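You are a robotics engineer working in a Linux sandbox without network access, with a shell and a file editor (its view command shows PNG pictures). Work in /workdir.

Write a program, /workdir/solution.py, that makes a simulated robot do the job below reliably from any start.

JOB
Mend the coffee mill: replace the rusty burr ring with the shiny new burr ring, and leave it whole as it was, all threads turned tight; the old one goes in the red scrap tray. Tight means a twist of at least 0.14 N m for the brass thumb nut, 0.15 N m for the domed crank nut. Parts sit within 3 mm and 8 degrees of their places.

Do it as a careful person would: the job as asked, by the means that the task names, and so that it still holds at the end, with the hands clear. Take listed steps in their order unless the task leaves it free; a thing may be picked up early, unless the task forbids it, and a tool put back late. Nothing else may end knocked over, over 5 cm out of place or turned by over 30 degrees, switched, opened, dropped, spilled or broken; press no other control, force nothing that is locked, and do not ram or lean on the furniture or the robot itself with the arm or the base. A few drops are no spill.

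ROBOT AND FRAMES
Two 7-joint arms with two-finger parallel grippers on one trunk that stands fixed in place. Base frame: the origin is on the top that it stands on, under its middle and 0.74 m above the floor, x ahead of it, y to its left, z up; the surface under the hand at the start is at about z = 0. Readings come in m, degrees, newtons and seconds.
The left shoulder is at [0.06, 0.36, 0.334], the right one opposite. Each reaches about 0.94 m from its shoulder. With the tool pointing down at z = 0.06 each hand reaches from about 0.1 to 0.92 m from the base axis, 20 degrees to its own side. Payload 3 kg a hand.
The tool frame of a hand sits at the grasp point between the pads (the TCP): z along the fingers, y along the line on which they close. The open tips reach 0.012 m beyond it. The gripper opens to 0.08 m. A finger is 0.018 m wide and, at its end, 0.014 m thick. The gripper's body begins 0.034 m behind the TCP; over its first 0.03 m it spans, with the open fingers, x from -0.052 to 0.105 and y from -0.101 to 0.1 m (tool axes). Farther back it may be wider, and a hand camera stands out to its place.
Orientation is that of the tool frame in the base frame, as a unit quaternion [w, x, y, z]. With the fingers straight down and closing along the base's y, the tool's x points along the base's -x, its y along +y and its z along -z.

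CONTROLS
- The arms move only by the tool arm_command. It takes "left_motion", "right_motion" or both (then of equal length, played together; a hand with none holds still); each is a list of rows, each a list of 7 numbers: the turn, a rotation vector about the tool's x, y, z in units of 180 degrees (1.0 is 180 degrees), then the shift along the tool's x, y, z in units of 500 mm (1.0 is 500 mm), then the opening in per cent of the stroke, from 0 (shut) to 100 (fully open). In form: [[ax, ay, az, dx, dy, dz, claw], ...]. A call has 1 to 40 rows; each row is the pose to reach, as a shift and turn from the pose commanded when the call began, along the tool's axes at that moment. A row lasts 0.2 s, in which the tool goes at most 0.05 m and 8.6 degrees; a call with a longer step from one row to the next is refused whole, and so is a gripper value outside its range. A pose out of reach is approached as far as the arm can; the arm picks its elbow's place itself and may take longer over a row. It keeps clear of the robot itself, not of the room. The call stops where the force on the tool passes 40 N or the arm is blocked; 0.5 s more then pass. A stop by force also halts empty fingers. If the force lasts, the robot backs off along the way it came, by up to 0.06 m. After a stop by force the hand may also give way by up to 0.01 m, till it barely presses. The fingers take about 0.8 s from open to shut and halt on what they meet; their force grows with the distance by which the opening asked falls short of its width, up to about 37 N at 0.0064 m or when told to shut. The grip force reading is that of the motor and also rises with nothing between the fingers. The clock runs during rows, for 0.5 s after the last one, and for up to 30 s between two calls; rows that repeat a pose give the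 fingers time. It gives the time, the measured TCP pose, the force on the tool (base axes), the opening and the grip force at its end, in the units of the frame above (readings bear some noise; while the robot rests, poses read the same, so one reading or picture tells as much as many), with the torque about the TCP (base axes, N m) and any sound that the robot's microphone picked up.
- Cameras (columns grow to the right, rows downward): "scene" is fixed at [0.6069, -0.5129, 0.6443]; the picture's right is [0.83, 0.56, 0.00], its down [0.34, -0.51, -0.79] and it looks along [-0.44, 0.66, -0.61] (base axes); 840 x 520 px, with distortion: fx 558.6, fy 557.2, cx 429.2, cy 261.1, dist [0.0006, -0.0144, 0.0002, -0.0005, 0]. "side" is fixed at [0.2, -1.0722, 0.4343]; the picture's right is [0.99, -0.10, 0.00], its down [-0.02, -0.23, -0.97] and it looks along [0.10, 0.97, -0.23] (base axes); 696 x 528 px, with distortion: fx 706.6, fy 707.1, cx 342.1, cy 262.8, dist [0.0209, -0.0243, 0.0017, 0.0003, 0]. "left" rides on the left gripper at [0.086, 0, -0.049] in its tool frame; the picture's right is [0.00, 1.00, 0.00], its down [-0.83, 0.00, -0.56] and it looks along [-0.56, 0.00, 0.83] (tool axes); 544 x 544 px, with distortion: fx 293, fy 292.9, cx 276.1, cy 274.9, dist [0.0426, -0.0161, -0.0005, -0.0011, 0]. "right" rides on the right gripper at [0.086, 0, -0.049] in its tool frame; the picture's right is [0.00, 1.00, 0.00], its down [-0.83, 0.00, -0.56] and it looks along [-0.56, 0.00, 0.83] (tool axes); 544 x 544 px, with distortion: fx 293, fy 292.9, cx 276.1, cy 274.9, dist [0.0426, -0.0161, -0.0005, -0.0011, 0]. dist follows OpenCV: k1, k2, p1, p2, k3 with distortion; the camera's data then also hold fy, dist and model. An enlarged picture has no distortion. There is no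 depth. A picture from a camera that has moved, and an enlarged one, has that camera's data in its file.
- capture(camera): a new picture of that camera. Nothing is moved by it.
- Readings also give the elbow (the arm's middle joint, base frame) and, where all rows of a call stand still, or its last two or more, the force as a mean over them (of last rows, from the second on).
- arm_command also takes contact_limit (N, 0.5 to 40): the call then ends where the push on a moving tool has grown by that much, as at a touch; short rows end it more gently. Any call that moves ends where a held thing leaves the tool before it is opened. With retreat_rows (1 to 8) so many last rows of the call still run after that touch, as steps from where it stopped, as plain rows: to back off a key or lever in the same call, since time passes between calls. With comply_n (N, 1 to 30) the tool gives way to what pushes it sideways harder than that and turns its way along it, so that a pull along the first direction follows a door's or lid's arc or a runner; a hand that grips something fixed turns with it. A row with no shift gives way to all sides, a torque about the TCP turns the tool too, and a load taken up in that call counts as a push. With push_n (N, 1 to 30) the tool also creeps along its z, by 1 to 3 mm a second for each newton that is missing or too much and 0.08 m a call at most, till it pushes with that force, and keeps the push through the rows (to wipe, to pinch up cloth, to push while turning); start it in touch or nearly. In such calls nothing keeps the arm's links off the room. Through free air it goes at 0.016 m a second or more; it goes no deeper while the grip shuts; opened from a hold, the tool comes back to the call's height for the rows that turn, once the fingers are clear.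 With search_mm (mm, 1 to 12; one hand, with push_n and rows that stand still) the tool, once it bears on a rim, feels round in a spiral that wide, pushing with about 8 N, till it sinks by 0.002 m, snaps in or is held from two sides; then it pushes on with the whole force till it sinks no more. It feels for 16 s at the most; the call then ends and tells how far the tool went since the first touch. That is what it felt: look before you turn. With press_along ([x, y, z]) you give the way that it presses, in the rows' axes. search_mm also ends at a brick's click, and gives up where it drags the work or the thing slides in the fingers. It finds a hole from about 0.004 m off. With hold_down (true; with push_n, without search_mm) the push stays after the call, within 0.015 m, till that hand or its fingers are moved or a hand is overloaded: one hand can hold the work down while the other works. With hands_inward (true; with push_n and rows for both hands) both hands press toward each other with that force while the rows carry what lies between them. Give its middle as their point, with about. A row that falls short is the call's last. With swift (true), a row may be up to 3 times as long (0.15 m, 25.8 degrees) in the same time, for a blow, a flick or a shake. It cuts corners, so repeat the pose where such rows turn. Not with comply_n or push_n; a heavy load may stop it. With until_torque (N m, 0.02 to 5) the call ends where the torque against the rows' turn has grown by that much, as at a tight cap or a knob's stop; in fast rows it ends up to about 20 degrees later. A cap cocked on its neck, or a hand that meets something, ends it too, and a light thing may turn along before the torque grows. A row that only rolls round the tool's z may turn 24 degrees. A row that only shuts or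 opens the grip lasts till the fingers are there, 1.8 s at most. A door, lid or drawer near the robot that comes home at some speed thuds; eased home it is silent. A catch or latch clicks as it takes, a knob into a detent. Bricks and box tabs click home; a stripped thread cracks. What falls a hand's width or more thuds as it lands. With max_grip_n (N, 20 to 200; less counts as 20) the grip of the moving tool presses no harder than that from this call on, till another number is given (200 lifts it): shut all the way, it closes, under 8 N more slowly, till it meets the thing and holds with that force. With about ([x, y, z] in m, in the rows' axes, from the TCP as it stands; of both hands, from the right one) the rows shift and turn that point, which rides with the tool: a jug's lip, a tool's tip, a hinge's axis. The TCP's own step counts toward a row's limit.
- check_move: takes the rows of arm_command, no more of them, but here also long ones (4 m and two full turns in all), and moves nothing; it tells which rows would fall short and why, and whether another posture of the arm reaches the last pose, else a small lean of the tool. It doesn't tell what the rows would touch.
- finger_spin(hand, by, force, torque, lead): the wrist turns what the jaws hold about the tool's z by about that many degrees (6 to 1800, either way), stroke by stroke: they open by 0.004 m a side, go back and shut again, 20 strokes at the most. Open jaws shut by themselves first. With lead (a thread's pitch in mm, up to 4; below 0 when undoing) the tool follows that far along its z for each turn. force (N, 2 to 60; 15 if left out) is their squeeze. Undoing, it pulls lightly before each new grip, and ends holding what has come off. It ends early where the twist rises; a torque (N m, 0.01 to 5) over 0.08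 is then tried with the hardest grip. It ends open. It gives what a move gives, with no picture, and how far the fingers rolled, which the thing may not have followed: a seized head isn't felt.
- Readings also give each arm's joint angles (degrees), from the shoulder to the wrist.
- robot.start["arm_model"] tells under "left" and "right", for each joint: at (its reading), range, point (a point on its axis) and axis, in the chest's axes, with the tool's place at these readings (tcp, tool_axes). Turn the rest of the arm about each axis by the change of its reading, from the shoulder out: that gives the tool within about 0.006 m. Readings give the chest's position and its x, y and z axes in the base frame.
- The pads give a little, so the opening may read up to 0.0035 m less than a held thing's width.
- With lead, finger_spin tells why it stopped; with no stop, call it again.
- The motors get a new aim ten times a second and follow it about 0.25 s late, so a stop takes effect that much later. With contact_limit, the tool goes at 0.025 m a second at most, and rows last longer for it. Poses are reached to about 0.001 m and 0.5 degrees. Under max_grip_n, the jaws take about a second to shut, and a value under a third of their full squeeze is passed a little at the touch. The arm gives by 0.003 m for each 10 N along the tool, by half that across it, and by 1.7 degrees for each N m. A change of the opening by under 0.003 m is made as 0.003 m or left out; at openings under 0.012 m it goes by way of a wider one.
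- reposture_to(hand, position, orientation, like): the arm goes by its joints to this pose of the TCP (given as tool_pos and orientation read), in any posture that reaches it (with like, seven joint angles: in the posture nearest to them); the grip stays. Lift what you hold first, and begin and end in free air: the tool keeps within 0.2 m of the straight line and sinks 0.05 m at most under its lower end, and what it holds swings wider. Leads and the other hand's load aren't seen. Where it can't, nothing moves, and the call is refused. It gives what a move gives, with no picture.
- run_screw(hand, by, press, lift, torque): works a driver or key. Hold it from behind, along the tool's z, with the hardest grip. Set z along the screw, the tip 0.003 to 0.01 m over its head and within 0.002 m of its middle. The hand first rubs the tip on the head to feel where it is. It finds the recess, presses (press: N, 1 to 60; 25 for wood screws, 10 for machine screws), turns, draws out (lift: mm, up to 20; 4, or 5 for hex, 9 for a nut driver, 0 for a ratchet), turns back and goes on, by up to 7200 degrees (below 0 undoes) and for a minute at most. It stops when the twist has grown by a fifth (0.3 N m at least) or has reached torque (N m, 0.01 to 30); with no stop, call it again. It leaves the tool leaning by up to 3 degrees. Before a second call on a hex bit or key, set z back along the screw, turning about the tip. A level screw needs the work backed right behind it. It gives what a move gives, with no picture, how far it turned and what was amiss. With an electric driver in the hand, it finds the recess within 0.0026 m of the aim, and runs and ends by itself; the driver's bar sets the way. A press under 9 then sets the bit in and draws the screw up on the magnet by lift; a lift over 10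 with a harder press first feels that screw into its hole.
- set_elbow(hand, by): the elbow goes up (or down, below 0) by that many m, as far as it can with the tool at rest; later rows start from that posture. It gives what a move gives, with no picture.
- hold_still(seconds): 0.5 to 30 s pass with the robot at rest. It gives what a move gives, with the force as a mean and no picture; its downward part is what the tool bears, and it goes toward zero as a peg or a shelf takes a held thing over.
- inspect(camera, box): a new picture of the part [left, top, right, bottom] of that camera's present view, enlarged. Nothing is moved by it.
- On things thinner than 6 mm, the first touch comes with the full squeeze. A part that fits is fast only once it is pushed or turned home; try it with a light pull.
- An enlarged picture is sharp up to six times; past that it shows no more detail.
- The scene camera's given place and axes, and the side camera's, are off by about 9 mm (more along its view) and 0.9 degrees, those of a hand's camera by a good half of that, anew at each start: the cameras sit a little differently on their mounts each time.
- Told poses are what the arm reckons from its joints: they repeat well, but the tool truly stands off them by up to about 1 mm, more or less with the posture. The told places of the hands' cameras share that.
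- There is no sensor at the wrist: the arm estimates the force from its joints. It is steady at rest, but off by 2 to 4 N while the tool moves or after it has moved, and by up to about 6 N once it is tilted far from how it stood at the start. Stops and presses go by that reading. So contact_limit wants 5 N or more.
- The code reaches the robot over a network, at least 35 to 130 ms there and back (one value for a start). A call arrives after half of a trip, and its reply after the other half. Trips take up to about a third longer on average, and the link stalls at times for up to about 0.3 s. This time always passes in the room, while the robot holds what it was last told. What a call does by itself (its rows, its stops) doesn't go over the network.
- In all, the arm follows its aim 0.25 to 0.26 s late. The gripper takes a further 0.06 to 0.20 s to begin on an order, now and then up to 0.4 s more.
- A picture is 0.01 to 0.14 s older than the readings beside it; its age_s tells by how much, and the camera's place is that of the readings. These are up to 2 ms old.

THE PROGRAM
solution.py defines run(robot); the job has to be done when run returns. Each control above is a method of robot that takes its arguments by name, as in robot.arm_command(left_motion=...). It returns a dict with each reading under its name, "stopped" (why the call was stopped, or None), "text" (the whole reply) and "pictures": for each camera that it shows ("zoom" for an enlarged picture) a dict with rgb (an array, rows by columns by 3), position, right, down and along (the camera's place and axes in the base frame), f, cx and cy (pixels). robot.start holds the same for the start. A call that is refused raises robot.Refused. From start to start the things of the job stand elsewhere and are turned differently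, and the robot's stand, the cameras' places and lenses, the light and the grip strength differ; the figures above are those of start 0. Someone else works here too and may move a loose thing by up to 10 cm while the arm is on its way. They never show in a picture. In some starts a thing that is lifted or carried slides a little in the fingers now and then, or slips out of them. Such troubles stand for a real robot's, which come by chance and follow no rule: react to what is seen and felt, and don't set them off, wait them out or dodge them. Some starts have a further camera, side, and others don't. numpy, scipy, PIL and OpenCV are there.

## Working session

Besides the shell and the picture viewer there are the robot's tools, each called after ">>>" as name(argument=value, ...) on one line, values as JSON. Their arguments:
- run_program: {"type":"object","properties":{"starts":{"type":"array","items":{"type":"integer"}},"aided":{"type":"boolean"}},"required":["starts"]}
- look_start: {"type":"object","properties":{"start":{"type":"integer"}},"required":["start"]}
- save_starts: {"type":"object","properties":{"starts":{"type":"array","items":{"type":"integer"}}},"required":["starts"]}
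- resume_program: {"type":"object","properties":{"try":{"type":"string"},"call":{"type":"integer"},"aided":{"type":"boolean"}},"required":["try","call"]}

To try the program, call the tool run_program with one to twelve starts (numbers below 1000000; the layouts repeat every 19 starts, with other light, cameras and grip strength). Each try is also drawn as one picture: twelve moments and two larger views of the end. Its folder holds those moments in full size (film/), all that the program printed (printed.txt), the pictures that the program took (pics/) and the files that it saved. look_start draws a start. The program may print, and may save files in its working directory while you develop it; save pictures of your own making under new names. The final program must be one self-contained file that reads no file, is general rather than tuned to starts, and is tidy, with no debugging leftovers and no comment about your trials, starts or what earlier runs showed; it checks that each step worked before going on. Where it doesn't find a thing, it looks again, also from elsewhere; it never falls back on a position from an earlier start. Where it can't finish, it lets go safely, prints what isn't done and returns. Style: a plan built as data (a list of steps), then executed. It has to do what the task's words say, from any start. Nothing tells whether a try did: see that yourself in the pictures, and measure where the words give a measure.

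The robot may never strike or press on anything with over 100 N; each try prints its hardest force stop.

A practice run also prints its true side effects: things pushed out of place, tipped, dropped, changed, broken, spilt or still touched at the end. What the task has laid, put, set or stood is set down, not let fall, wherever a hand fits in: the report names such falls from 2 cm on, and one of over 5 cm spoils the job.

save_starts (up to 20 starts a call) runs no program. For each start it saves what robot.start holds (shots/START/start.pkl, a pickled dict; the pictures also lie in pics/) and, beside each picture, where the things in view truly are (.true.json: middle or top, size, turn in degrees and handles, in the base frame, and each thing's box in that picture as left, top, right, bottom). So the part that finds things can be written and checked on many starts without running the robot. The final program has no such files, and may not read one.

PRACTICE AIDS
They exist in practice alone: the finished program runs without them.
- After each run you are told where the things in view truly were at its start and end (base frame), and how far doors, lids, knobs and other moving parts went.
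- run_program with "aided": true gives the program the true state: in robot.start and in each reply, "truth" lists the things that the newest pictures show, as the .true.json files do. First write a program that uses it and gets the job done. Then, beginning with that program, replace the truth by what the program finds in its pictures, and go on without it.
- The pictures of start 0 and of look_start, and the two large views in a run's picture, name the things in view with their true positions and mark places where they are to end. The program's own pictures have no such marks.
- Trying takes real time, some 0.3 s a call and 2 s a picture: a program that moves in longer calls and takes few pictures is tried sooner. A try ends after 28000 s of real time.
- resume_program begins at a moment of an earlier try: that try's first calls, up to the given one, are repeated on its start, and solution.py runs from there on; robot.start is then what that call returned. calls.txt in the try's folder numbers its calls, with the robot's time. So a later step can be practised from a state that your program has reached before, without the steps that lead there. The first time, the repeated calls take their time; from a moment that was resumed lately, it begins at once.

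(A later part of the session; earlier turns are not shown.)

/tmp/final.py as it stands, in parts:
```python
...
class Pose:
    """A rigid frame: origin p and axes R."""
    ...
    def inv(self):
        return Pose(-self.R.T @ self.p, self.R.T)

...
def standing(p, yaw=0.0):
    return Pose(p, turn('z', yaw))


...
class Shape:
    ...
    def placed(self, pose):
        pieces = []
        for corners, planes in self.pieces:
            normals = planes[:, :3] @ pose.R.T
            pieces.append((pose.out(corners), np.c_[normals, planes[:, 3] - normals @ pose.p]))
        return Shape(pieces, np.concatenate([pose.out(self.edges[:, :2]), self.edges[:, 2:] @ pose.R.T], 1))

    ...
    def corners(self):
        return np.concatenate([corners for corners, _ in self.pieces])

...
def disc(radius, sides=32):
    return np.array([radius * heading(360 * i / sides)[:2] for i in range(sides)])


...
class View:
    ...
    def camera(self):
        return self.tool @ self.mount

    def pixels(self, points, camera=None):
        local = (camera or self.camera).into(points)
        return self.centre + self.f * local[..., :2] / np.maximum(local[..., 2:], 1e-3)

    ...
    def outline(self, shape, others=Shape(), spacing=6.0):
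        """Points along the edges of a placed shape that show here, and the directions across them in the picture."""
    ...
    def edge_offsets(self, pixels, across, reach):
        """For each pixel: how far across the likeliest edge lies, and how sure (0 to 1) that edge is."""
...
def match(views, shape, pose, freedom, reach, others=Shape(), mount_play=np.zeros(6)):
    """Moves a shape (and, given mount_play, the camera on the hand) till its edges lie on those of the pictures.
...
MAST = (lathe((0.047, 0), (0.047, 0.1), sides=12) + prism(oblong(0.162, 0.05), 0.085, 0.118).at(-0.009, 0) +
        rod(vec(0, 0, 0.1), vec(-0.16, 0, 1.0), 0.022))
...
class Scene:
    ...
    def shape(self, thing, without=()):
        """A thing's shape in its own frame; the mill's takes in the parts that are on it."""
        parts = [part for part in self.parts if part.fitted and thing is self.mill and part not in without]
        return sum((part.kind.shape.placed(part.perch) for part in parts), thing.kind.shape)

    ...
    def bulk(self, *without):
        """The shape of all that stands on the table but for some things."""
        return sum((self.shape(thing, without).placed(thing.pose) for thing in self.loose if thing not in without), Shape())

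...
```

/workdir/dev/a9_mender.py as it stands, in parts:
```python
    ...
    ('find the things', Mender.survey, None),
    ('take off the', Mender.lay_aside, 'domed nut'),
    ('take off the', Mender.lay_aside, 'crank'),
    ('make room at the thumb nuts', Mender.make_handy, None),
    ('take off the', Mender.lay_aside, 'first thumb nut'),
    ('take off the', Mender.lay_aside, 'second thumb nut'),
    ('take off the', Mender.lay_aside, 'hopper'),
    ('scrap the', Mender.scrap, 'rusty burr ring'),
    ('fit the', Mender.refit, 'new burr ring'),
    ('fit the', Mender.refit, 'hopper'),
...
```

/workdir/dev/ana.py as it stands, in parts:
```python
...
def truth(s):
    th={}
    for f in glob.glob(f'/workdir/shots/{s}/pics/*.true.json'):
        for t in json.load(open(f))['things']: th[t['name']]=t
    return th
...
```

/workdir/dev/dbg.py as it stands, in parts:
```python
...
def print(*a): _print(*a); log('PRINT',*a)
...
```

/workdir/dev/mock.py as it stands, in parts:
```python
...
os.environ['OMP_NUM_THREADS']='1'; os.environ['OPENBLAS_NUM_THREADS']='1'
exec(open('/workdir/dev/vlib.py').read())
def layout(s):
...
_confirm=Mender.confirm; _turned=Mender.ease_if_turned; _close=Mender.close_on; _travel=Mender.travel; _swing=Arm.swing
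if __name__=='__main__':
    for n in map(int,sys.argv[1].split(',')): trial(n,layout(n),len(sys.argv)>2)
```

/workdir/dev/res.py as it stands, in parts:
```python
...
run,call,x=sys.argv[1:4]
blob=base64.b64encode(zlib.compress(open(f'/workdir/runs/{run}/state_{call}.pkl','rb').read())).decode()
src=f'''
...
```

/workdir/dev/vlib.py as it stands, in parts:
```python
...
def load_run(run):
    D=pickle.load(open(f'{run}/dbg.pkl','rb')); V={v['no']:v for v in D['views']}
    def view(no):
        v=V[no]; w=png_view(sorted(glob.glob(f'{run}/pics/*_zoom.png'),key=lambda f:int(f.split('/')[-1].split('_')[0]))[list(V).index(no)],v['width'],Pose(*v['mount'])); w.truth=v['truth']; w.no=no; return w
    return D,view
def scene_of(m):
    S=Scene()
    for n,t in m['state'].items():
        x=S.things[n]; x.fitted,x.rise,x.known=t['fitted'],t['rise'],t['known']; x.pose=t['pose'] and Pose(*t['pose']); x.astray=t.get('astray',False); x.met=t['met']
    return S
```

View /tmp/m.png

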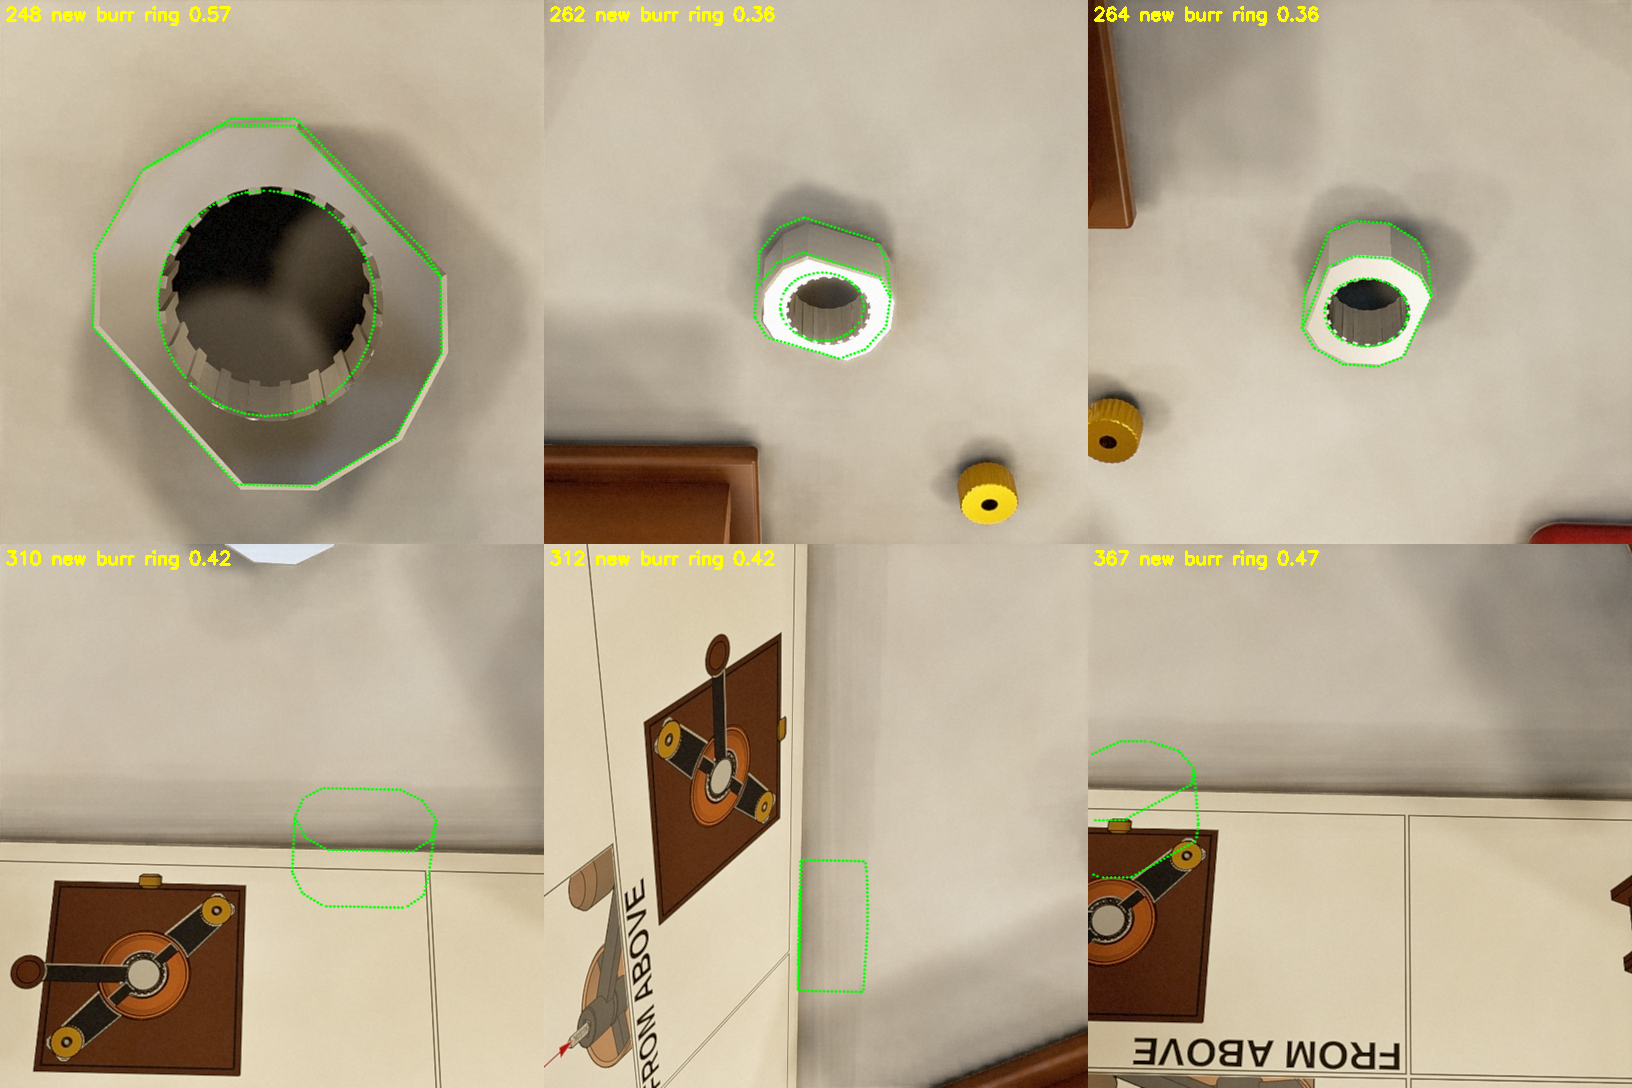

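```bash
cd /workdir; grep -v "^ *#\|^ *T \|travel\|check_load" runs/045_start60/log.txt | cut -c1-170 | awk '/STEP refit second/{f=1} f' | head -30; grep -h "=locate" runs/045_start67/log.txt runs/045_start53/log.txt | cut -c1-170
cat > /tmp/ev.py <<'EOF'
import sys
exec(open('/workdir/dev/vlib.py').read())
SH={'new burr ring':'new','rusty burr ring':'rusty','hopper':'hopper','crank':'crank','first thumb nut':'thumb','second thumb nut':'thumb','domed nut':'dome'}
def stats(views,shape,others):
    out=[]
    for v in views:
        level=standing(shape.corners.mean(0)); s=shape.placed(level.inv())
        P,_=match([v],s,level,np.array([.002,.002,0,0,0,0]),0.004,others)
        pts,ac=v.outline(s.placed(P),others); whole=len(v.outline(s.placed(P))[0])
        if len(pts)<5: out.append((0,0,0)); continue
        span=max(2.5,0.0005*v.f/np.linalg.norm(P.p-v.camera.p))
        off,sure=v.edge_offsets(v.pixels(pts),ac,span); b=sure*(np.abs(off)<0.6*span)
        w=(ac@disc(1,12)[:6].T)**4
        sh=b@w/(w.sum(0)+1)
        out.append((b.mean(),sh.min(),len(pts)/whole))
    return np.round(out,2).tolist()
if __name__=='__main__':
  for run in sys.argv[1:]:
    D,view=load_run('/workdir/runs/'+run)
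    for m in [m for m in D['matches'] if m['kind']=='locate' and m['reach']>0.05][:70]:
        S=scene_of(m); t=S.things[m['name']]; V=[view(n) for n in m['views']]; P=Pose(*m['pose'])
        tr=V[-1].truth.get(SH[t.name],[]); err=min([np.linalg.norm(np.array(x[0])-P.out(t.middle)) for x in tr]+[9])
        print(m['views'],t.name,'TRUE ' if err<0.01 else 'false',m['support'],stats(V,t.kind.shape.placed(P),S.bulk(t)+MAST))
EOF
python3 /tmp/ev.py 045_start60 045_start67 045_start53 | sort -k1,1 -s | awk '{print}' | sort -t']' -k2,2 | cut -c1-150
```

```text
STEP refit second thumb nut call 1490 t2690.7
  =ease_of_taking second thumb nut 1 grips 1.90
  pick_up second thumb nut 
  =best_match second thumb nut (0.4384,-0.4751,0.0000|0.2,0.0) ([1497, 1499], 0.49) was (0.4389,-0.4756,0.0000|0.2,0.0)
  =best_match second thumb nut (0.4384,-0.4751,0.0000|6.2,0.0) ([1497, 1499], 0.49) was (0.4389,-0.4756,0.0000|0.2,0.0)
  =locate second thumb nut at [ 0.439 -0.476  0.008] (0.4376,-0.4763,0.0018|7.2,1.4) mid [ 0.4375 -0.4761  0.0098] ([1497, 1499], np.float64(0.83)) 3s
PRINT screw on the second thumb nut: the second thumb nut has moved
  recover  
  find crank 
  =best_match crank (0.5684,-0.4662,0.0000|-152.1,0.0) ([1507], 0.77) was (0.5693,-0.4678,0.0000|-152.0,0.0)
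  find second thumb nut 
  hunt second thumb nut 
  =locate second thumb nut at [ 0.438 -0.476  0.   ] (0.4370,-0.4777,0.0000|0.0,0.0) mid [ 0.437  -0.4777  0.008 ] ([1513, 1515], np.float64(0.53)) 6s
STEP refit second thumb nut call 1515 t2723.3
  =ease_of_taking second thumb nut 1 grips 1.96
  pick_up second thumb nut 
  =best_match second thumb nut (0.4383,-0.4751,0.0000|0.0,0.0) ([1521, 1523], 0.56) was (0.4370,-0.4777,0.0000|0.0,0.0)
  =locate second thumb nut at [ 0.437 -0.478  0.008] (0.4377,-0.4762,0.0016|3.3,1.4) mid [ 0.4376 -0.4761  0.0096] ([1521, 1523], np.float64(0.79)) 3s
PRINT screw on the second thumb nut: the second thumb nut has moved
  recover  
  find crank 
  =best_match crank (0.5684,-0.4660,0.0000|-152.1,0.0) ([1531], 0.77) was (0.5684,-0.4662,0.0000|-152.1,0.0)
  find second thumb nut 
  hunt second thumb nut 
  =locate second thumb nut at [ 0.438 -0.476  0.   ] (0.4372,-0.4781,0.0000|0.0,0.0) mid [ 0.4372 -0.4781  0.008 ] ([1537, 1539], np.float64(0.53)) 6s
  =guesses second thumb nut ['(0.4360,-0.4720,0.0000|0.0,0.0)', '(0.7280,-0.3760,0.0000|0.0,0.0)', '(0.7240,-0.4680,0.0000|0.0,0.0)']
  =locate second thumb nut at [ 0.436 -0.472  0.   ] (0.4375,-0.4781,0.0000|0.0,0.0) mid [ 0.4375 -0.4781  0.008 ] ([1560, 1562], np.float64(0.5)) 6s
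  =locate second thumb nut at [ 0.728 -0.376  0.   ] (0.7337,-0.4116,0.0121|11.8,100.6) mid [ 0.7259 -0.413   0.0106] ([1569, 1571], np.float64(0.18)) 5s
  =locate second thumb nut at [ 0.724 -0.468  0.   ] (0.7333,-0.5151,0.0130|1.3,102.8) mid [ 0.7255 -0.5154  0.0112] ([1578, 1580], np.float64(0.19)) 5s
  =locate second thumb nut at [ 0.558 -0.476  0.   ] (0.5086,-0.5022,0.0000|0.0,0.0) mid [ 0.5086 -0.5022  0.008 ] ([1587, 1589], np.float64(0.21)) 6s
  =locate hopper at [ 0.484 -0.368  0.   ] (0.4852,-0.3682,0.0000|-30.0,0.0) mid [ 0.4852 -0.3682  0.028 ] ([211, 213], np.float64(0.59)) 2s
  =locate new burr ring at [ 0.304 -0.128  0.   ] (0.3028,-0.1298,0.0000|179.8,0.0) mid [ 0.3028 -0.1298  0.011 ] ([315, 317], np.float64(0.54)) 6s
  =locate new burr ring at [ 0.303 -0.13   0.011] (0.3025,-0.1287,0.0000|-179.7,0.0) mid [ 0.3025 -0.1287  0.011 ] ([323], np.float64(0.73)) 1s
  =locate hopper at [ 0.485 -0.368  0.028] (0.4845,-0.3684,-0.0011|-29.9,0.5) mid [ 0.4846 -0.3686  0.0269] ([353, 355], np.float64(0.66)) 2s
  =locate hopper at [ 0.485 -0.369  0.   ] (0.4852,-0.3683,0.0000|-29.9,0.0) mid [ 0.4852 -0.3683  0.028 ] ([364, 366], np.float64(0.6)) 2s
  =locate hopper at [ 0.485 -0.368  0.028] (0.4848,-0.3692,0.0000|-29.8,0.0) mid [ 0.4848 -0.3692  0.028 ] ([372, 374], np.float64(0.63)) 3s
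  =locate first thumb nut at [0.304 0.052 0.   ] (0.3044,0.0515,0.0000|0.0,0.0) mid [0.3044 0.0515 0.008 ] ([156, 158], np.float64(0.78)) 6s
[156, 158] first thumb nut TRUE  0.78 [[0.89, 0.82, 1.0], [0.89, 0.82, 1.0]]
[211, 213] hopper TRUE  0.59 [[0.68, 0.65, 1.0], [0.63, 0.56, 1.0]]
[364, 366] hopper TRUE  0.6 [[0.67, 0.62, 1.0], [0.64, 0.57, 1.0]]
[285, 287] new burr ring TRUE  0.35 [[0.48, 0.43, 1.0], [0.48, 0.38, 1.0]]
[262, 264] new burr ring TRUE  0.36 [[0.54, 0.39, 1.0], [0.5, 0.36, 1.0]]
[925, 927] new burr ring TRUE  0.38 [[0.52, 0.43, 1.0], [0.68, 0.6, 1.0]]
[812, 814] new burr ring TRUE  0.38 [[0.54, 0.48, 1.0], [0.64, 0.55, 1.0]]
[948, 950] new burr ring TRUE  0.38 [[0.58, 0.47, 1.0], [0.64, 0.56, 1.0]]
[601, 603] new burr ring TRUE  0.38 [[0.59, 0.5, 1.0], [0.44, 0.35, 1.0]]
[690, 692] new burr ring TRUE  0.39 [[0.56, 0.49, 1.0], [0.55, 0.46, 1.0]]
[390, 392] new burr ring TRUE  0.4 [[0.58, 0.48, 1.0], [0.5, 0.4, 1.0]]
[496, 498] new burr ring TRUE  0.4 [[0.61, 0.52, 1.0], [0.48, 0.39, 1.0]]
[440, 442] new burr ring TRUE  0.4 [[0.62, 0.57, 1.0], [0.55, 0.47, 1.0]]
[545, 547] new burr ring TRUE  0.42 [[0.57, 0.38, 1.0], [0.51, 0.44, 1.0]]
[713, 715] new burr ring TRUE  0.44 [[0.58, 0.39, 1.0], [0.52, 0.43, 1.0]]
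[835, 837] new burr ring TRUE  0.47 [[0.57, 0.44, 1.0], [0.68, 0.58, 1.0]]
[315, 317] new burr ring TRUE  0.54 [[0.64, 0.5, 1.0], [0.59, 0.46, 1.0]]
[416, 418] new burr ring false 0.0 [[0, 0, 0], [0, 0, 0]]
[521, 523] new burr ring false 0.0 [[0, 0, 0], [0, 0, 0]]
[659, 661] new burr ring false 0.09 [[0.03, 0.02, 1.0], [0.12, 0.03, 1.0]]
[334, 336] new burr ring false 0.16 [[0.1, 0.06, 1.0], [0.22, 0.18, 0.91]]
[754, 756] new burr ring false 0.17 [[0.14, 0.09, 0.95], [0.24, 0.19, 0.89]]
[852, 854] new burr ring false 0.2 [[0.18, 0.04, 1.0], [0.21, 0.03, 1.0]]
[407, 409] new burr ring false 0.2 [[0.2, 0.04, 1.0], [0.23, 0.05, 1.0]]
[762, 764] new burr ring false 0.21 [[0.11, 0.07, 1.0], [0.28, 0.01, 1.0]]
[302, 304] new burr ring false 0.21 [[0.17, 0.04, 1.0], [0.34, 0.13, 1.0]]
[651, 653] new burr ring false 0.21 [[0.28, 0.19, 0.9], [0.2, 0.11, 0.94]]
[326, 328] new burr ring false 0.22 [[0.18, 0.12, 1.0], [0.25, 0.09, 1.0]]
[432, 434] new burr ring false 0.24 [[0.46, 0.01, 0.73], [0.13, 0.04, 0.72]]
[965, 967] new burr ring false 0.25 [[0.21, 0.05, 1.0], [0.27, 0.11, 1.0]]
[668, 670] new burr ring false 0.25 [[0.23, 0.1, 0.75], [0.43, 0.37, 0.6]]
[617, 619] new burr ring false 0.26 [[0.11, 0.05, 0.63], [0.52, 0.0, 0.93]]
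[730, 732] new burr ring false 0.26 [[0.21, 0.1, 1.0], [0.31, 0.08, 1.0]]
[643, 645] new burr ring false 0.26 [[0.38, 0.22, 0.63], [0.28, 0.05, 0.67]]
[398, 400] new burr ring false 0.28 [[0.05, 0.01, 1.0], [0.49, 0.02, 0.89]]
[512, 514] new burr ring false 0.28 [[0.17, 0.08, 0.71], [0.47, 0.0, 1.0]]
[778, 780] new burr ring false 0.28 [[0.57, 0.02, 1.0], [0.13, 0.01, 1.0]]
[989, 991] new burr ring false 0.29 [[0.13, 0.09, 1.0], [0.37, 0.01, 0.96]]
[578, 580] new burr ring false 0.29 [[0.44, 0.01, 0.87], [0.21, 0.11, 0.94]]
[350, 352] new burr ring false 0.29 [[0.47, 0.01, 1.0], [0.16, 0.01, 1.0]]
[342, 344] new burr ring false 0.3 [[0.3, 0.23, 1.0], [0.34, 0.17, 0.98]]
[448, 450] new burr ring false 0.3 [[0.32, 0.16, 0.95], [0.32, 0.05, 0.71]]
[770, 772] new burr ring false 0.31 [[0.31, 0.21, 0.99], [0.34, 0.17, 0.97]]
[504, 506] new burr ring false 0.31 [[0.56, 0.07, 0.86], [0.06, 0.05, 0.99]]
[721, 723] new burr ring false 0.31 [[0.57, 0.01, 0.89], [0.05, 0.03, 1.0]]
[293, 295] new burr ring false 0.32 [[0.06, 0.0, 1.0], [0.62, 0.01, 0.93]]
[537, 539] new burr ring false 0.32 [[0.19, 0.11, 1.0], [0.44, 0.02, 1.0]]
[884, 886] new burr ring false 0.32 [[0.28, 0.22, 1.0], [0.35, 0.25, 0.99]]
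[997, 999] new burr ring false 0.32 [[0.32, 0.27, 0.98], [0.34, 0.22, 0.99]]
[956, 958] new burr ring false 0.32 [[0.52, 0.02, 1.0], [0.07, 0.05, 1.0]]
[609, 611] new burr ring false 0.32 [[0.55, 0.01, 0.87], [0.1, 0.04, 1.0]]
[843, 845] new burr ring false 0.32 [[0.56, 0.01, 0.88], [0.1, 0.04, 1.0]]
[529, 531] new burr ring false 0.33 [[0.13, 0.03, 0.95], [0.68, 0.1, 0.7]]
[1005, 1007] new burr ring false 0.33 [[0.28, 0.11, 0.93], [0.4, 0.07, 0.89]]
[553, 555] new burr ring false 0.33 [[0.57, 0.02, 1.0], [0.13, 0.01, 1.0]]
[1013, 1015] new burr ring false 0.33 [[0.57, 0.03, 1.0], [0.13, 0.01, 1.0]]
[900, 902] new burr ring false 0.33 [[0.58, 0.01, 1.0], [0.17, 0.01, 1.0]]
[876, 878] new burr ring false 0.34 [[0.18, 0.09, 1.0], [0.51, 0.1, 0.95]]
[424, 426] new burr ring false 0.34 [[0.27, 0.1, 0.96], [0.55, 0.04, 0.62]]
[892, 894] new burr ring false 0.34 [[0.33, 0.24, 0.97], [0.37, 0.11, 0.97]]
[981, 983] new burr ring false 0.34 [[0.54, 0.03, 0.88], [0.1, 0.06, 1.0]]
[318, 320] new burr ring false 0.36 [[0.51, 0.02, 1.0], [0.2, 0.15, 1.0]]
[868, 870] new burr ring false 0.36 [[0.51, 0.04, 0.8], [0.22, 0.16, 1.0]]
[626, 628] new burr ring false 0.37 [[0.48, 0.0, 1.0], [0.24, 0.17, 1.0]]
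[746, 748] new burr ring false 0.4 [[0.52, 0.02, 1.0], [0.2, 0.13, 1.0]]
[973, 975] new burr ring false 0.41 [[0.24, 0.08, 1.0], [0.6, 0.01, 1.0]]
[473, 475] new burr ring false 0.42 [[0.19, 0.07, 1.0], [0.62, 0.05, 1.0]]
[738, 740] new burr ring false 0.42 [[0.19, 0.09, 1.0], [0.6, 0.0, 1.0]]
[860, 862] new burr ring false 0.42 [[0.23, 0.08, 1.0], [0.6, 0.01, 1.0]]
[310, 312] new burr ring false 0.42 [[0.23, 0.11, 1.0], [0.61, 0.01, 1.0]]
[1030, 1032] new burr ring false 0.43 [[0.2, 0.08, 1.0], [0.62, 0.01, 1.0]]
[561, 563] new burr ring false 0.43 [[0.63, 0.01, 1.0], [0.18, 0.08, 1.0]]
[456, 458] new burr ring false 0.44 [[0.32, 0.21, 1.0], [0.68, 0.2, 0.97]]
[367, 369] new burr ring false 0.47 [[0.29, 0.07, 1.0], [0.6, 0.0, 1.0]]
```

```bash
cd /workdir; wc -l dev/a[0-9]*_*.py; cat dev/a1_frames.py dev/a2_shapes.py dev/a3_sight.py
```

```text
  107 dev/a1_frames.py
  136 dev/a2_shapes.py
  134 dev/a3_sight.py
   90 dev/a4_search.py
  166 dev/a5_reach.py
  114 dev/a6_arm.py
  122 dev/a7_things.py
  343 dev/a8_worker.py
  607 dev/a9_mender.py
 1819 total
"""Mend the coffee mill: strip it, swap the burr ring, build it up again and tighten the nuts."""
from collections import namedtuple
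from contextlib import suppress
from functools import cached_property, partial
from itertools import product

import cv2
import numpy as np
from scipy.spatial import ConvexHull
from scipy.spatial.transform import Rotation

# ---------------------------------------------------------------- frames

UP = np.array([0.0, 0.0, 1.0])
FINGERS_DOWN = np.diag([-1.0, 1.0, -1.0])


def vec(x, y, z=0.0):
    return np.array([x, y, z], float)


def turn(axis, degrees):
    return Rotation.from_euler(axis, degrees, degrees=True).as_matrix()


def heading(degrees):
    return vec(np.cos(np.radians(degrees)), np.sin(np.radians(degrees)))


def bearing(v):
    return np.degrees(np.arctan2(v[1], v[0]))


def wrap(degrees, period=360.0):
    return (degrees + period / 2) % period - period / 2


def unit(v):
    return v / np.maximum(np.linalg.norm(v, axis=-1, keepdims=True), 1e-12)


def level_gap(a, b):
    return float(np.hypot(a[0] - b[0], a[1] - b[1]))


def rotvec(R):
    return Rotation.from_matrix(R).as_rotvec()


class Pose:
    """A rigid frame: origin p and axes R."""

    def __init__(self, p, R=np.eye(3)):
        self.p, self.R = np.array(p, float), np.array(R, float)

    def __matmul__(self, other):
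        return Pose(self.p + self.R @ other.p, self.R @ other.R)

    def inv(self):
        return Pose(-self.R.T @ self.p, self.R.T)

    def out(self, points):
        return np.asarray(points, float) @ self.R.T + self.p

    def into(self, points):
        return (np.asarray(points, float) - self.p) @ self.R

    def shifted(self, by):
        return Pose(self.p + by, self.R)

    def raised(self, dz):
        return self.shifted(dz * UP)

    def at_height(self, z):
        return self.raised(z - self.p[2])

    def spun(self, degrees):
        """Turned about the vertical through its own origin."""
        return Pose(self.p, turn('z', degrees) @ self.R)

    def nudged(self, twist):
        """Shifted and turned (a rotation vector) along its own axes."""
        return self @ Pose(twist[:3], Rotation.from_rotvec(twist[3:]).as_matrix())

    def toward(self, other, share):
        step = Rotation.from_rotvec(share * rotvec(self.R.T @ other.R)).as_matrix()
        return Pose(self.p + share * (other.p - self.p), self.R @ step)

    def angle_to(self, other):
        return float(np.degrees(np.linalg.norm(rotvec(self.R.T @ other.R))))

    @property
    def yaw(self):
        return bearing(self.R[:, 0])

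    @property
    def tilt(self):
        return float(np.degrees(np.arccos(np.clip(self.R[2, 2], -1, 1))))


def standing(p, yaw=0.0):
    return Pose(p, turn('z', yaw))


def tool(p, yaw, tilt=0.0):
    """Fingers down, the camera looking toward yaw; a positive tilt swings the camera up over the TCP."""
    return Pose(p, turn('z', yaw) @ FINGERS_DOWN @ turn('y', tilt))


# ---------------------------------------------------------------- shapes of the things

class Shape:
    """Convex pieces (corners, planes) and the edges that a picture can show (two ends, two face normals)."""

    def __init__(self, pieces=(), edges=()):
        self.pieces, self.edges = list(pieces), np.reshape(edges, (-1, 4, 3))

    def __add__(self, other):
        return Shape(self.pieces + other.pieces, np.concatenate([self.edges, other.edges]))

    def placed(self, pose):
        pieces = []
        for corners, planes in self.pieces:
            normals = planes[:, :3] @ pose.R.T
            pieces.append((pose.out(corners), np.c_[normals, planes[:, 3] - normals @ pose.p]))
        return Shape(pieces, np.concatenate([pose.out(self.edges[:, :2]), self.edges[:, 2:] @ pose.R.T], 1))

    def at(self, x, y, z=0.0):
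        return self.placed(Pose((x, y, z)))

    def plain(self):
        """The same bulk, with no edges to match."""
        return Shape(self.pieces)

    @property
    def corners(self):
        return np.concatenate([corners for corners, _ in self.pieces])

    def distance(self, points):
        """A lower bound of the distance from each point."""
        nearest = np.full(points.shape[:-1], np.inf)
        for corners, planes in self.pieces:
            gap = np.linalg.norm(points - np.clip(points, corners.min(0), corners.max(0)), axis=-1)
            near = gap < 0.14
            beyond = (points[near] @ planes[:, :3].T + planes[:, 3]).max(-1)
            gap[near] = np.where(beyond < 0, beyond, np.maximum(beyond, gap[near]))
            nearest = np.minimum(nearest, gap)
        return nearest

    def hides(self, points, eye):
        hidden = np.zeros(len(points), bool)
        for _, planes in self.pieces:
            near = points @ planes[:, :3].T + planes[:, 3] + 2e-4
            rise = planes[:, :3] @ eye + planes[:, 3] - near
            crossing = -near / np.where(np.abs(rise) < 1e-9, 1e-9, rise)
            enters = np.where(rise < 0, crossing, 0).max(1, initial=0)
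            hidden |= enters < np.where(rise >= 0, crossing, 1).min(1, initial=1)
        return hidden


def solid(corners):
    hull = ConvexHull(corners)
    normals = hull.equations[:, :3]
    edges = [[*hull.points[np.delete(hull.simplices[face], k)], normals[face], normals[other]]
             for face in range(len(normals)) for k, other in enumerate(hull.neighbors[face])
             if other > face and normals[face] @ normals[other] < 0.99999]
    return Shape([(hull.points[hull.vertices], np.unique(hull.equations.round(7), axis=0))], edges)


def layer(outline, z):
    return np.c_[outline, np.full(len(outline), z)]


def prism(outline, low, high):
    return solid(np.r_[layer(outline, low), layer(outline, high)])


def disc(radius, sides=32):
    return np.array([radius * heading(360 * i / sides)[:2] for i in range(sides)])


def oblong(length, width):
    return np.array([(1, 1), (-1, 1), (-1, -1), (1, -1)]) * [length / 2, width / 2]


def lathe(*profile, sides=32):
    """A convex body of revolution from (radius, height) pairs."""
    return solid(np.concatenate([layer(disc(radius, sides), z) for radius, z in profile]))


def rod(a, b, radius):
    ends = Rotation.align_vectors([b - a], [UP])[0].apply(layer(disc(radius, 10), 0))
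    return solid(np.r_[a + ends, b + ends])


def mark(outline, z):
    """The rim of a hole or hollow in a level face."""
    points = layer(outline, z)
    return Shape(edges=[[a, b, UP, -UP] for a, b in zip(points, np.roll(points, -1, 0))])


def mirrored(quarter):
    quarter = np.array(quarter)
    half = np.r_[quarter, quarter[::-1] * [-1, 1]]
    return np.r_[half, -half]


STUD_REACH, STUD_BEARING, PLATE_TOP = 0.068, 45.0, 0.090
STUDS = [STUD_REACH * heading(STUD_BEARING + half_turn) for half_turn in (0, 180)]
KNOB_REACH, PITCH, THREAD_LENGTH = 0.079, 0.001, 0.006

RING_OUTLINE = mirrored([(0.0228, 0.0), (0.0197, 0.0114), (0.0131, 0.018)])
RING = prism(RING_OUTLINE, 0, 0.022) + mark(disc(0.0138), 0.022)
THUMB_NUT = lathe((0.007, 0), (0.007, 0.005)) + lathe((0.0108, 0.004), (0.0108, 0.016)) + mark(disc(0.0033, 16), 0.016)
DOME_NUT = (lathe((0.0073, 0), (0.0073, 0.006)) + lathe((0.012, 0.0052), (0.012, 0.0139)) +
            lathe((0.011, 0.013), (0.011, 0.017), (0.004, 0.019)) + mark(disc(0.011), 0.017))
KNOB = (lathe((0.0058, 0.005), (0.0058, 0.014), sides=16) + mark(disc(0.008), 0.038) +
        lathe((0.0058, 0.0127), (0.012, 0.019), (0.012, 0.0318), (0.008, 0.038)))
CRANK = (lathe((0.01, 0), (0.01, 0.014)) + mark(oblong(0.008, 0.008), 0.014) +
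         prism(oblong(0.084, 0.0112), 0, 0.0053).at(0.042, 0) + KNOB.at(KNOB_REACH, 0))
CUP = lathe((0.028, 0.022), (0.031, 0.04), (0.0317, 0.056), sides=48)
HOPPER = (prism(mirrored([(0.0788, 0.0088), (0.0768, 0.0108)]), 0, 0.005) + lathe((0.0294, 0.004), (0.0294, 0.016)) +
          lathe((0.028, 0.016), (0.028, 0.022)).plain() + CUP +
          mark(disc(0.0289, 48), 0.056) + mark(disc(0.01), 0.0567) +
          mark(disc(0.0036, 16), 0.005).at(STUD_REACH, 0) + mark(disc(0.0036, 16), 0.005).at(-STUD_REACH, 0))
BOX = (prism(oblong(0.136, 0.136), 0, 0.008) + prism(oblong(0.116, 0.116), 0, 0.086) +
       prism(oblong(0.128, 0.128), 0.082, PLATE_TOP) + prism(oblong(0.016, 0.02), 0.023, 0.04).at(0, -0.066).plain() +
       lathe((0.005, 0.1), (0.005, 0.147), sides=16) + prism(oblong(0.007, 0.007), 0.146, 0.161) +
       lathe((0.003, 0.16), (0.003, 0.174), sides=16) +
       sum((lathe((0.003, 0.089), (0.003, 0.108), sides=16).at(*stud) for stud in STUDS), Shape()))
TRAY_FLOOR = 0.004
TRAY = (Shape(edges=prism(mirrored([(0.065, 0.042), (0.0627, 0.0477), (0.057, 0.05)]), 0, 0.022).edges) +
        sum((prism(oblong(0.116, 0.003), 0, 0.022).at(0, side * 0.048) + prism(oblong(0.003, 0.086), 0, 0.022).at(side * 0.063, 0)
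             for side in (-1, 1)), Shape()).plain())
LEAFLET = solid([(x, y, z) for x in (-0.21, 0.21) for y, z in ((0, 0), (0.139, 0.265), (0.193, 0))])


def finger_shape(width):
    """Both fingers in the tool frame."""
    pad = prism(oblong(0.018, 0.014), -0.0063, 0.009).at(0, 0.007)
    stem = solid(np.r_[layer(oblong(0.018, 0.012) + [0, 0.01], -0.006), layer(oblong(0.024, 0.024) + [0, 0.032], -0.04)])
    finger = (pad + stem).plain().at(0, width / 2)
    return finger + finger.placed(standing(np.zeros(3), 180))


# ---------------------------------------------------------------- matching shapes to pictures

LENS_DIP = 34.23
NOMINAL_MOUNT = Pose((0.0861, 0, -0.0497), turn('y', -LENS_DIP) @ turn('z', 90))
MOUNT_PLAY = np.array([0.004, 0.004, 0.007, 0.01, 0.01, 0.01])
ON_TABLE = np.array([0.02, 0.02, 0, 0, 0, 0.3])
ADRIFT = np.array([0.01, 0.01, 0.003, 0.12, 0.12, 0.3])
ON_SEAT = np.array([0.001, 0.001, 0.004, 0.05, 0.05, 0.2])
SCAN_DIRECTIONS = 12


class View:
    """An undistorted picture of the hand camera, with the tool pose, the fingers and their load at that moment."""

    def __init__(self, picture, hand, mount):
        self.image = picture['rgb'].astype(np.float32)
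        self.f, self.centre = picture['f'], np.array([picture['cx'], picture['cy']])
        axes = Rotation.from_matrix(np.array([picture['right'], picture['down'], picture['along']]).T).as_matrix()
        self.tool = Pose(picture['position'], axes) @ NOMINAL_MOUNT.inv()
        self.hand, self.mount = hand.placed(self.tool), mount
        self.soft = cv2.GaussianBlur(16 * np.sqrt(self.image + 6), (0, 0), 1.0)

    @property
    def camera(self):
        return self.tool @ self.mount

    def pixels(self, points, camera=None):
        local = (camera or self.camera).into(points)
        return self.centre + self.f * local[..., :2] / np.maximum(local[..., 2:], 1e-3)

    def holds(self, pixels, border=3):
        return ((pixels > border) & (pixels < np.array(self.image.shape[1::-1]) - 1 - border)).all(-1)

    def outline(self, shape, others=Shape(), spacing=6.0):
        """Points along the edges of a placed shape that show here, and the directions across them in the picture."""
        eye = self.camera.p
        a, b, first, second = shape.edges.transpose(1, 0, 2)
        front = [((eye - a) * normal).sum(1) > 0 for normal in (first, second)]
        shown = (front[0] != front[1]) | (front[0] & ((first * second).sum(1) < 0.5))
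        a, b = a[shown], b[shown]
        span = self.pixels(b) - self.pixels(a)
        ends = np.cumsum(np.minimum(np.linalg.norm(span, axis=1), 2000) + 1e-9)
        along = np.arange(spacing / 2, ends[-1] if len(ends) else 0, spacing)
        edge = np.searchsorted(ends, along)
        share = (ends[edge] - along) / np.diff(ends, prepend=0)[edge]
        points, across = a[edge] + share[:, None] * (b - a)[edge], unit(span[edge, ::-1] * [1, -1])
        inside = self.holds(self.pixels(points))
        points, across = points[inside], across[inside]
        seen = ~(shape + others + self.hand).hides(points, eye)
        return points[seen], across[seen]

    @cached_property
    def edge_maps(self):
        """For each direction across an edge: how clearly (0 to 1) each pixel lies on such an edge."""
        down, right = np.gradient(self.soft, axis=(0, 1))
        squares = np.array([((x * right + y * down) ** 2).sum(2) for x, y in disc(1, 2 * SCAN_DIRECTIONS)[:SCAN_DIRECTIONS]], np.float32)
        along = np.roll(squares, SCAN_DIRECTIONS // 2, 0)
        return np.maximum(squares - 3 * along, 0) / (squares + along + 25)

    def edge_offsets(self, pixels, across, reach):
        """For each pixel: how far across the likeliest edge lies, and how sure (0 to 1) that edge is."""
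        steps = np.arange(-np.ceil(reach) - 2, np.ceil(reach) + 3)
        line = pixels[:, None] + steps[:, None] * across[:, None]
        profile = 0
        for side in (-2, 0, 2):
            at = (line + side * (across[:, ::-1] * [1, -1])[:, None]).astype(np.float32)
            profile = profile + cv2.remap(self.soft, at, None, cv2.INTER_LINEAR, borderMode=cv2.BORDER_REPLICATE) / 3
        slope = np.linalg.norm(profile[:, 2:] - profile[:, :-2], axis=2) / 2
        before, here, after = slope[:, :-2], slope[:, 1:-1], slope[:, 2:]
        sure = np.where((here >= before) & (here > after), here ** 2 / (here ** 2 + 36), 0)
        rows = np.arange(len(pixels))
        best = (sure * here ** 0.3 * np.exp(-0.5 * (steps[2:-2] / (0.7 * reach)) ** 2)).argmax(1)
        before, here, after = before[rows, best], here[rows, best], after[rows, best]
        return steps[2:-2][best] + 0.5 * (after - before) / np.maximum(2 * here - before - after, 1e-6), sure[rows, best]


def match(views, shape, pose, freedom, reach, others=Shape(), mount_play=np.zeros(6)):
    """Moves a shape (and, given mount_play, the camera on the hand) till its edges lie on those of the pictures.

    freedom is the expected error of the pose along and about its own axes, reach how far off (m) an edge may be at
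    first. Gives the pose and the share of the shape's edges that the pictures bear out.
    """
    spread, mount = np.r_[freedom, mount_play], views[0].mount
    free, state, support = np.flatnonzero(spread), np.zeros(12), 0.0
    for gap in np.r_[np.geomspace(reach, 0.0006, 7), 0.0005, 0.0005]:
        now = pose.nudged(state[:6])
        slopes, misses, weights, borne = [], [], [], []
        for view in views:
            view.mount = mount.nudged(state[6:])
            points, across = view.outline(shape.placed(now), others)
            if not len(points):
                continue
            pixels = view.pixels(points)
            span = max(2.5, gap * view.f / np.median(np.linalg.norm(points - view.camera.p, axis=1)))
            offset, sure = view.edge_offsets(pixels, across, span)
            moved = [view.pixels(pose.nudged(trial[:6]).out(now.into(points)), view.tool @ mount.nudged(trial[6:]))
                     for trial in state + 1e-5 * np.eye(12)[free]]
            slopes.append(((moved - pixels) * across).sum(2).T / 1e-5 / span)
            misses.append(offset / span)
            weights.append(sure)
            borne.extend(sure * (np.abs(offset) < 0.6 * span))
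        if len(borne) < 12:
            return now, 0.0
        slopes, misses, weights, step = np.concatenate(slopes), np.concatenate(misses), np.concatenate(weights), np.zeros(len(free))
        for _ in range(4):
            weighted = slopes.T * weights / (1 + ((misses - slopes @ step) / 0.35) ** 2)
            step = np.linalg.solve(weighted @ slopes + np.diag(spread[free] ** -2.0),
                                   weighted @ misses - state[free] / spread[free] ** 2)
        state[free] += step
        support = float(np.mean(borne))
    for view in views:
        view.mount = mount.nudged(state[6:])
    return pose.nudged(state[:6]), support


def edge_scan(views, shape, places, yaws, step):
    """Tries a shape at each yaw and each of some places, a step apart; gives the best score (0 to 1) and its pose."""
    centre, scores, counts = places.mean(0), np.zeros((len(yaws), len(places))), np.zeros((len(yaws), 1))
    for view in views:
        scale = view.f / np.linalg.norm(centre - view.camera.p)
        blot = 2 * int(0.6 * step * scale) + 1
        maps = np.pad([cv2.blur(cv2.dilate(edges, np.ones((blot, blot))), (blot, blot)) for edges in view.edge_maps], [[0], [1], [1]])
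        shifts = np.rint(view.pixels(places) - view.pixels(centre)).astype(int)
        for i, yaw in enumerate(yaws):
            points, across = view.outline(shape.placed(standing(centre, yaw)), spacing=1.5 * step * scale)
            directions = np.rint(np.arctan2(across[:, 1], across[:, 0]) / np.pi * SCAN_DIRECTIONS).astype(int) % SCAN_DIRECTIONS
            at = np.clip(np.rint(view.pixels(points)).astype(int)[:, None] + shifts + 1, 0, np.array(maps.shape[:0:-1]) - 1)
            scores[i] += maps[directions[:, None], at[..., 1], at[..., 0]].sum(0)
            counts[i] += len(points)
    scores /= counts + 5
    yaw, place = np.unravel_index(scores.argmax(), scores.shape)
    return scores[yaw, place], standing(places[place], yaws[yaw])
```

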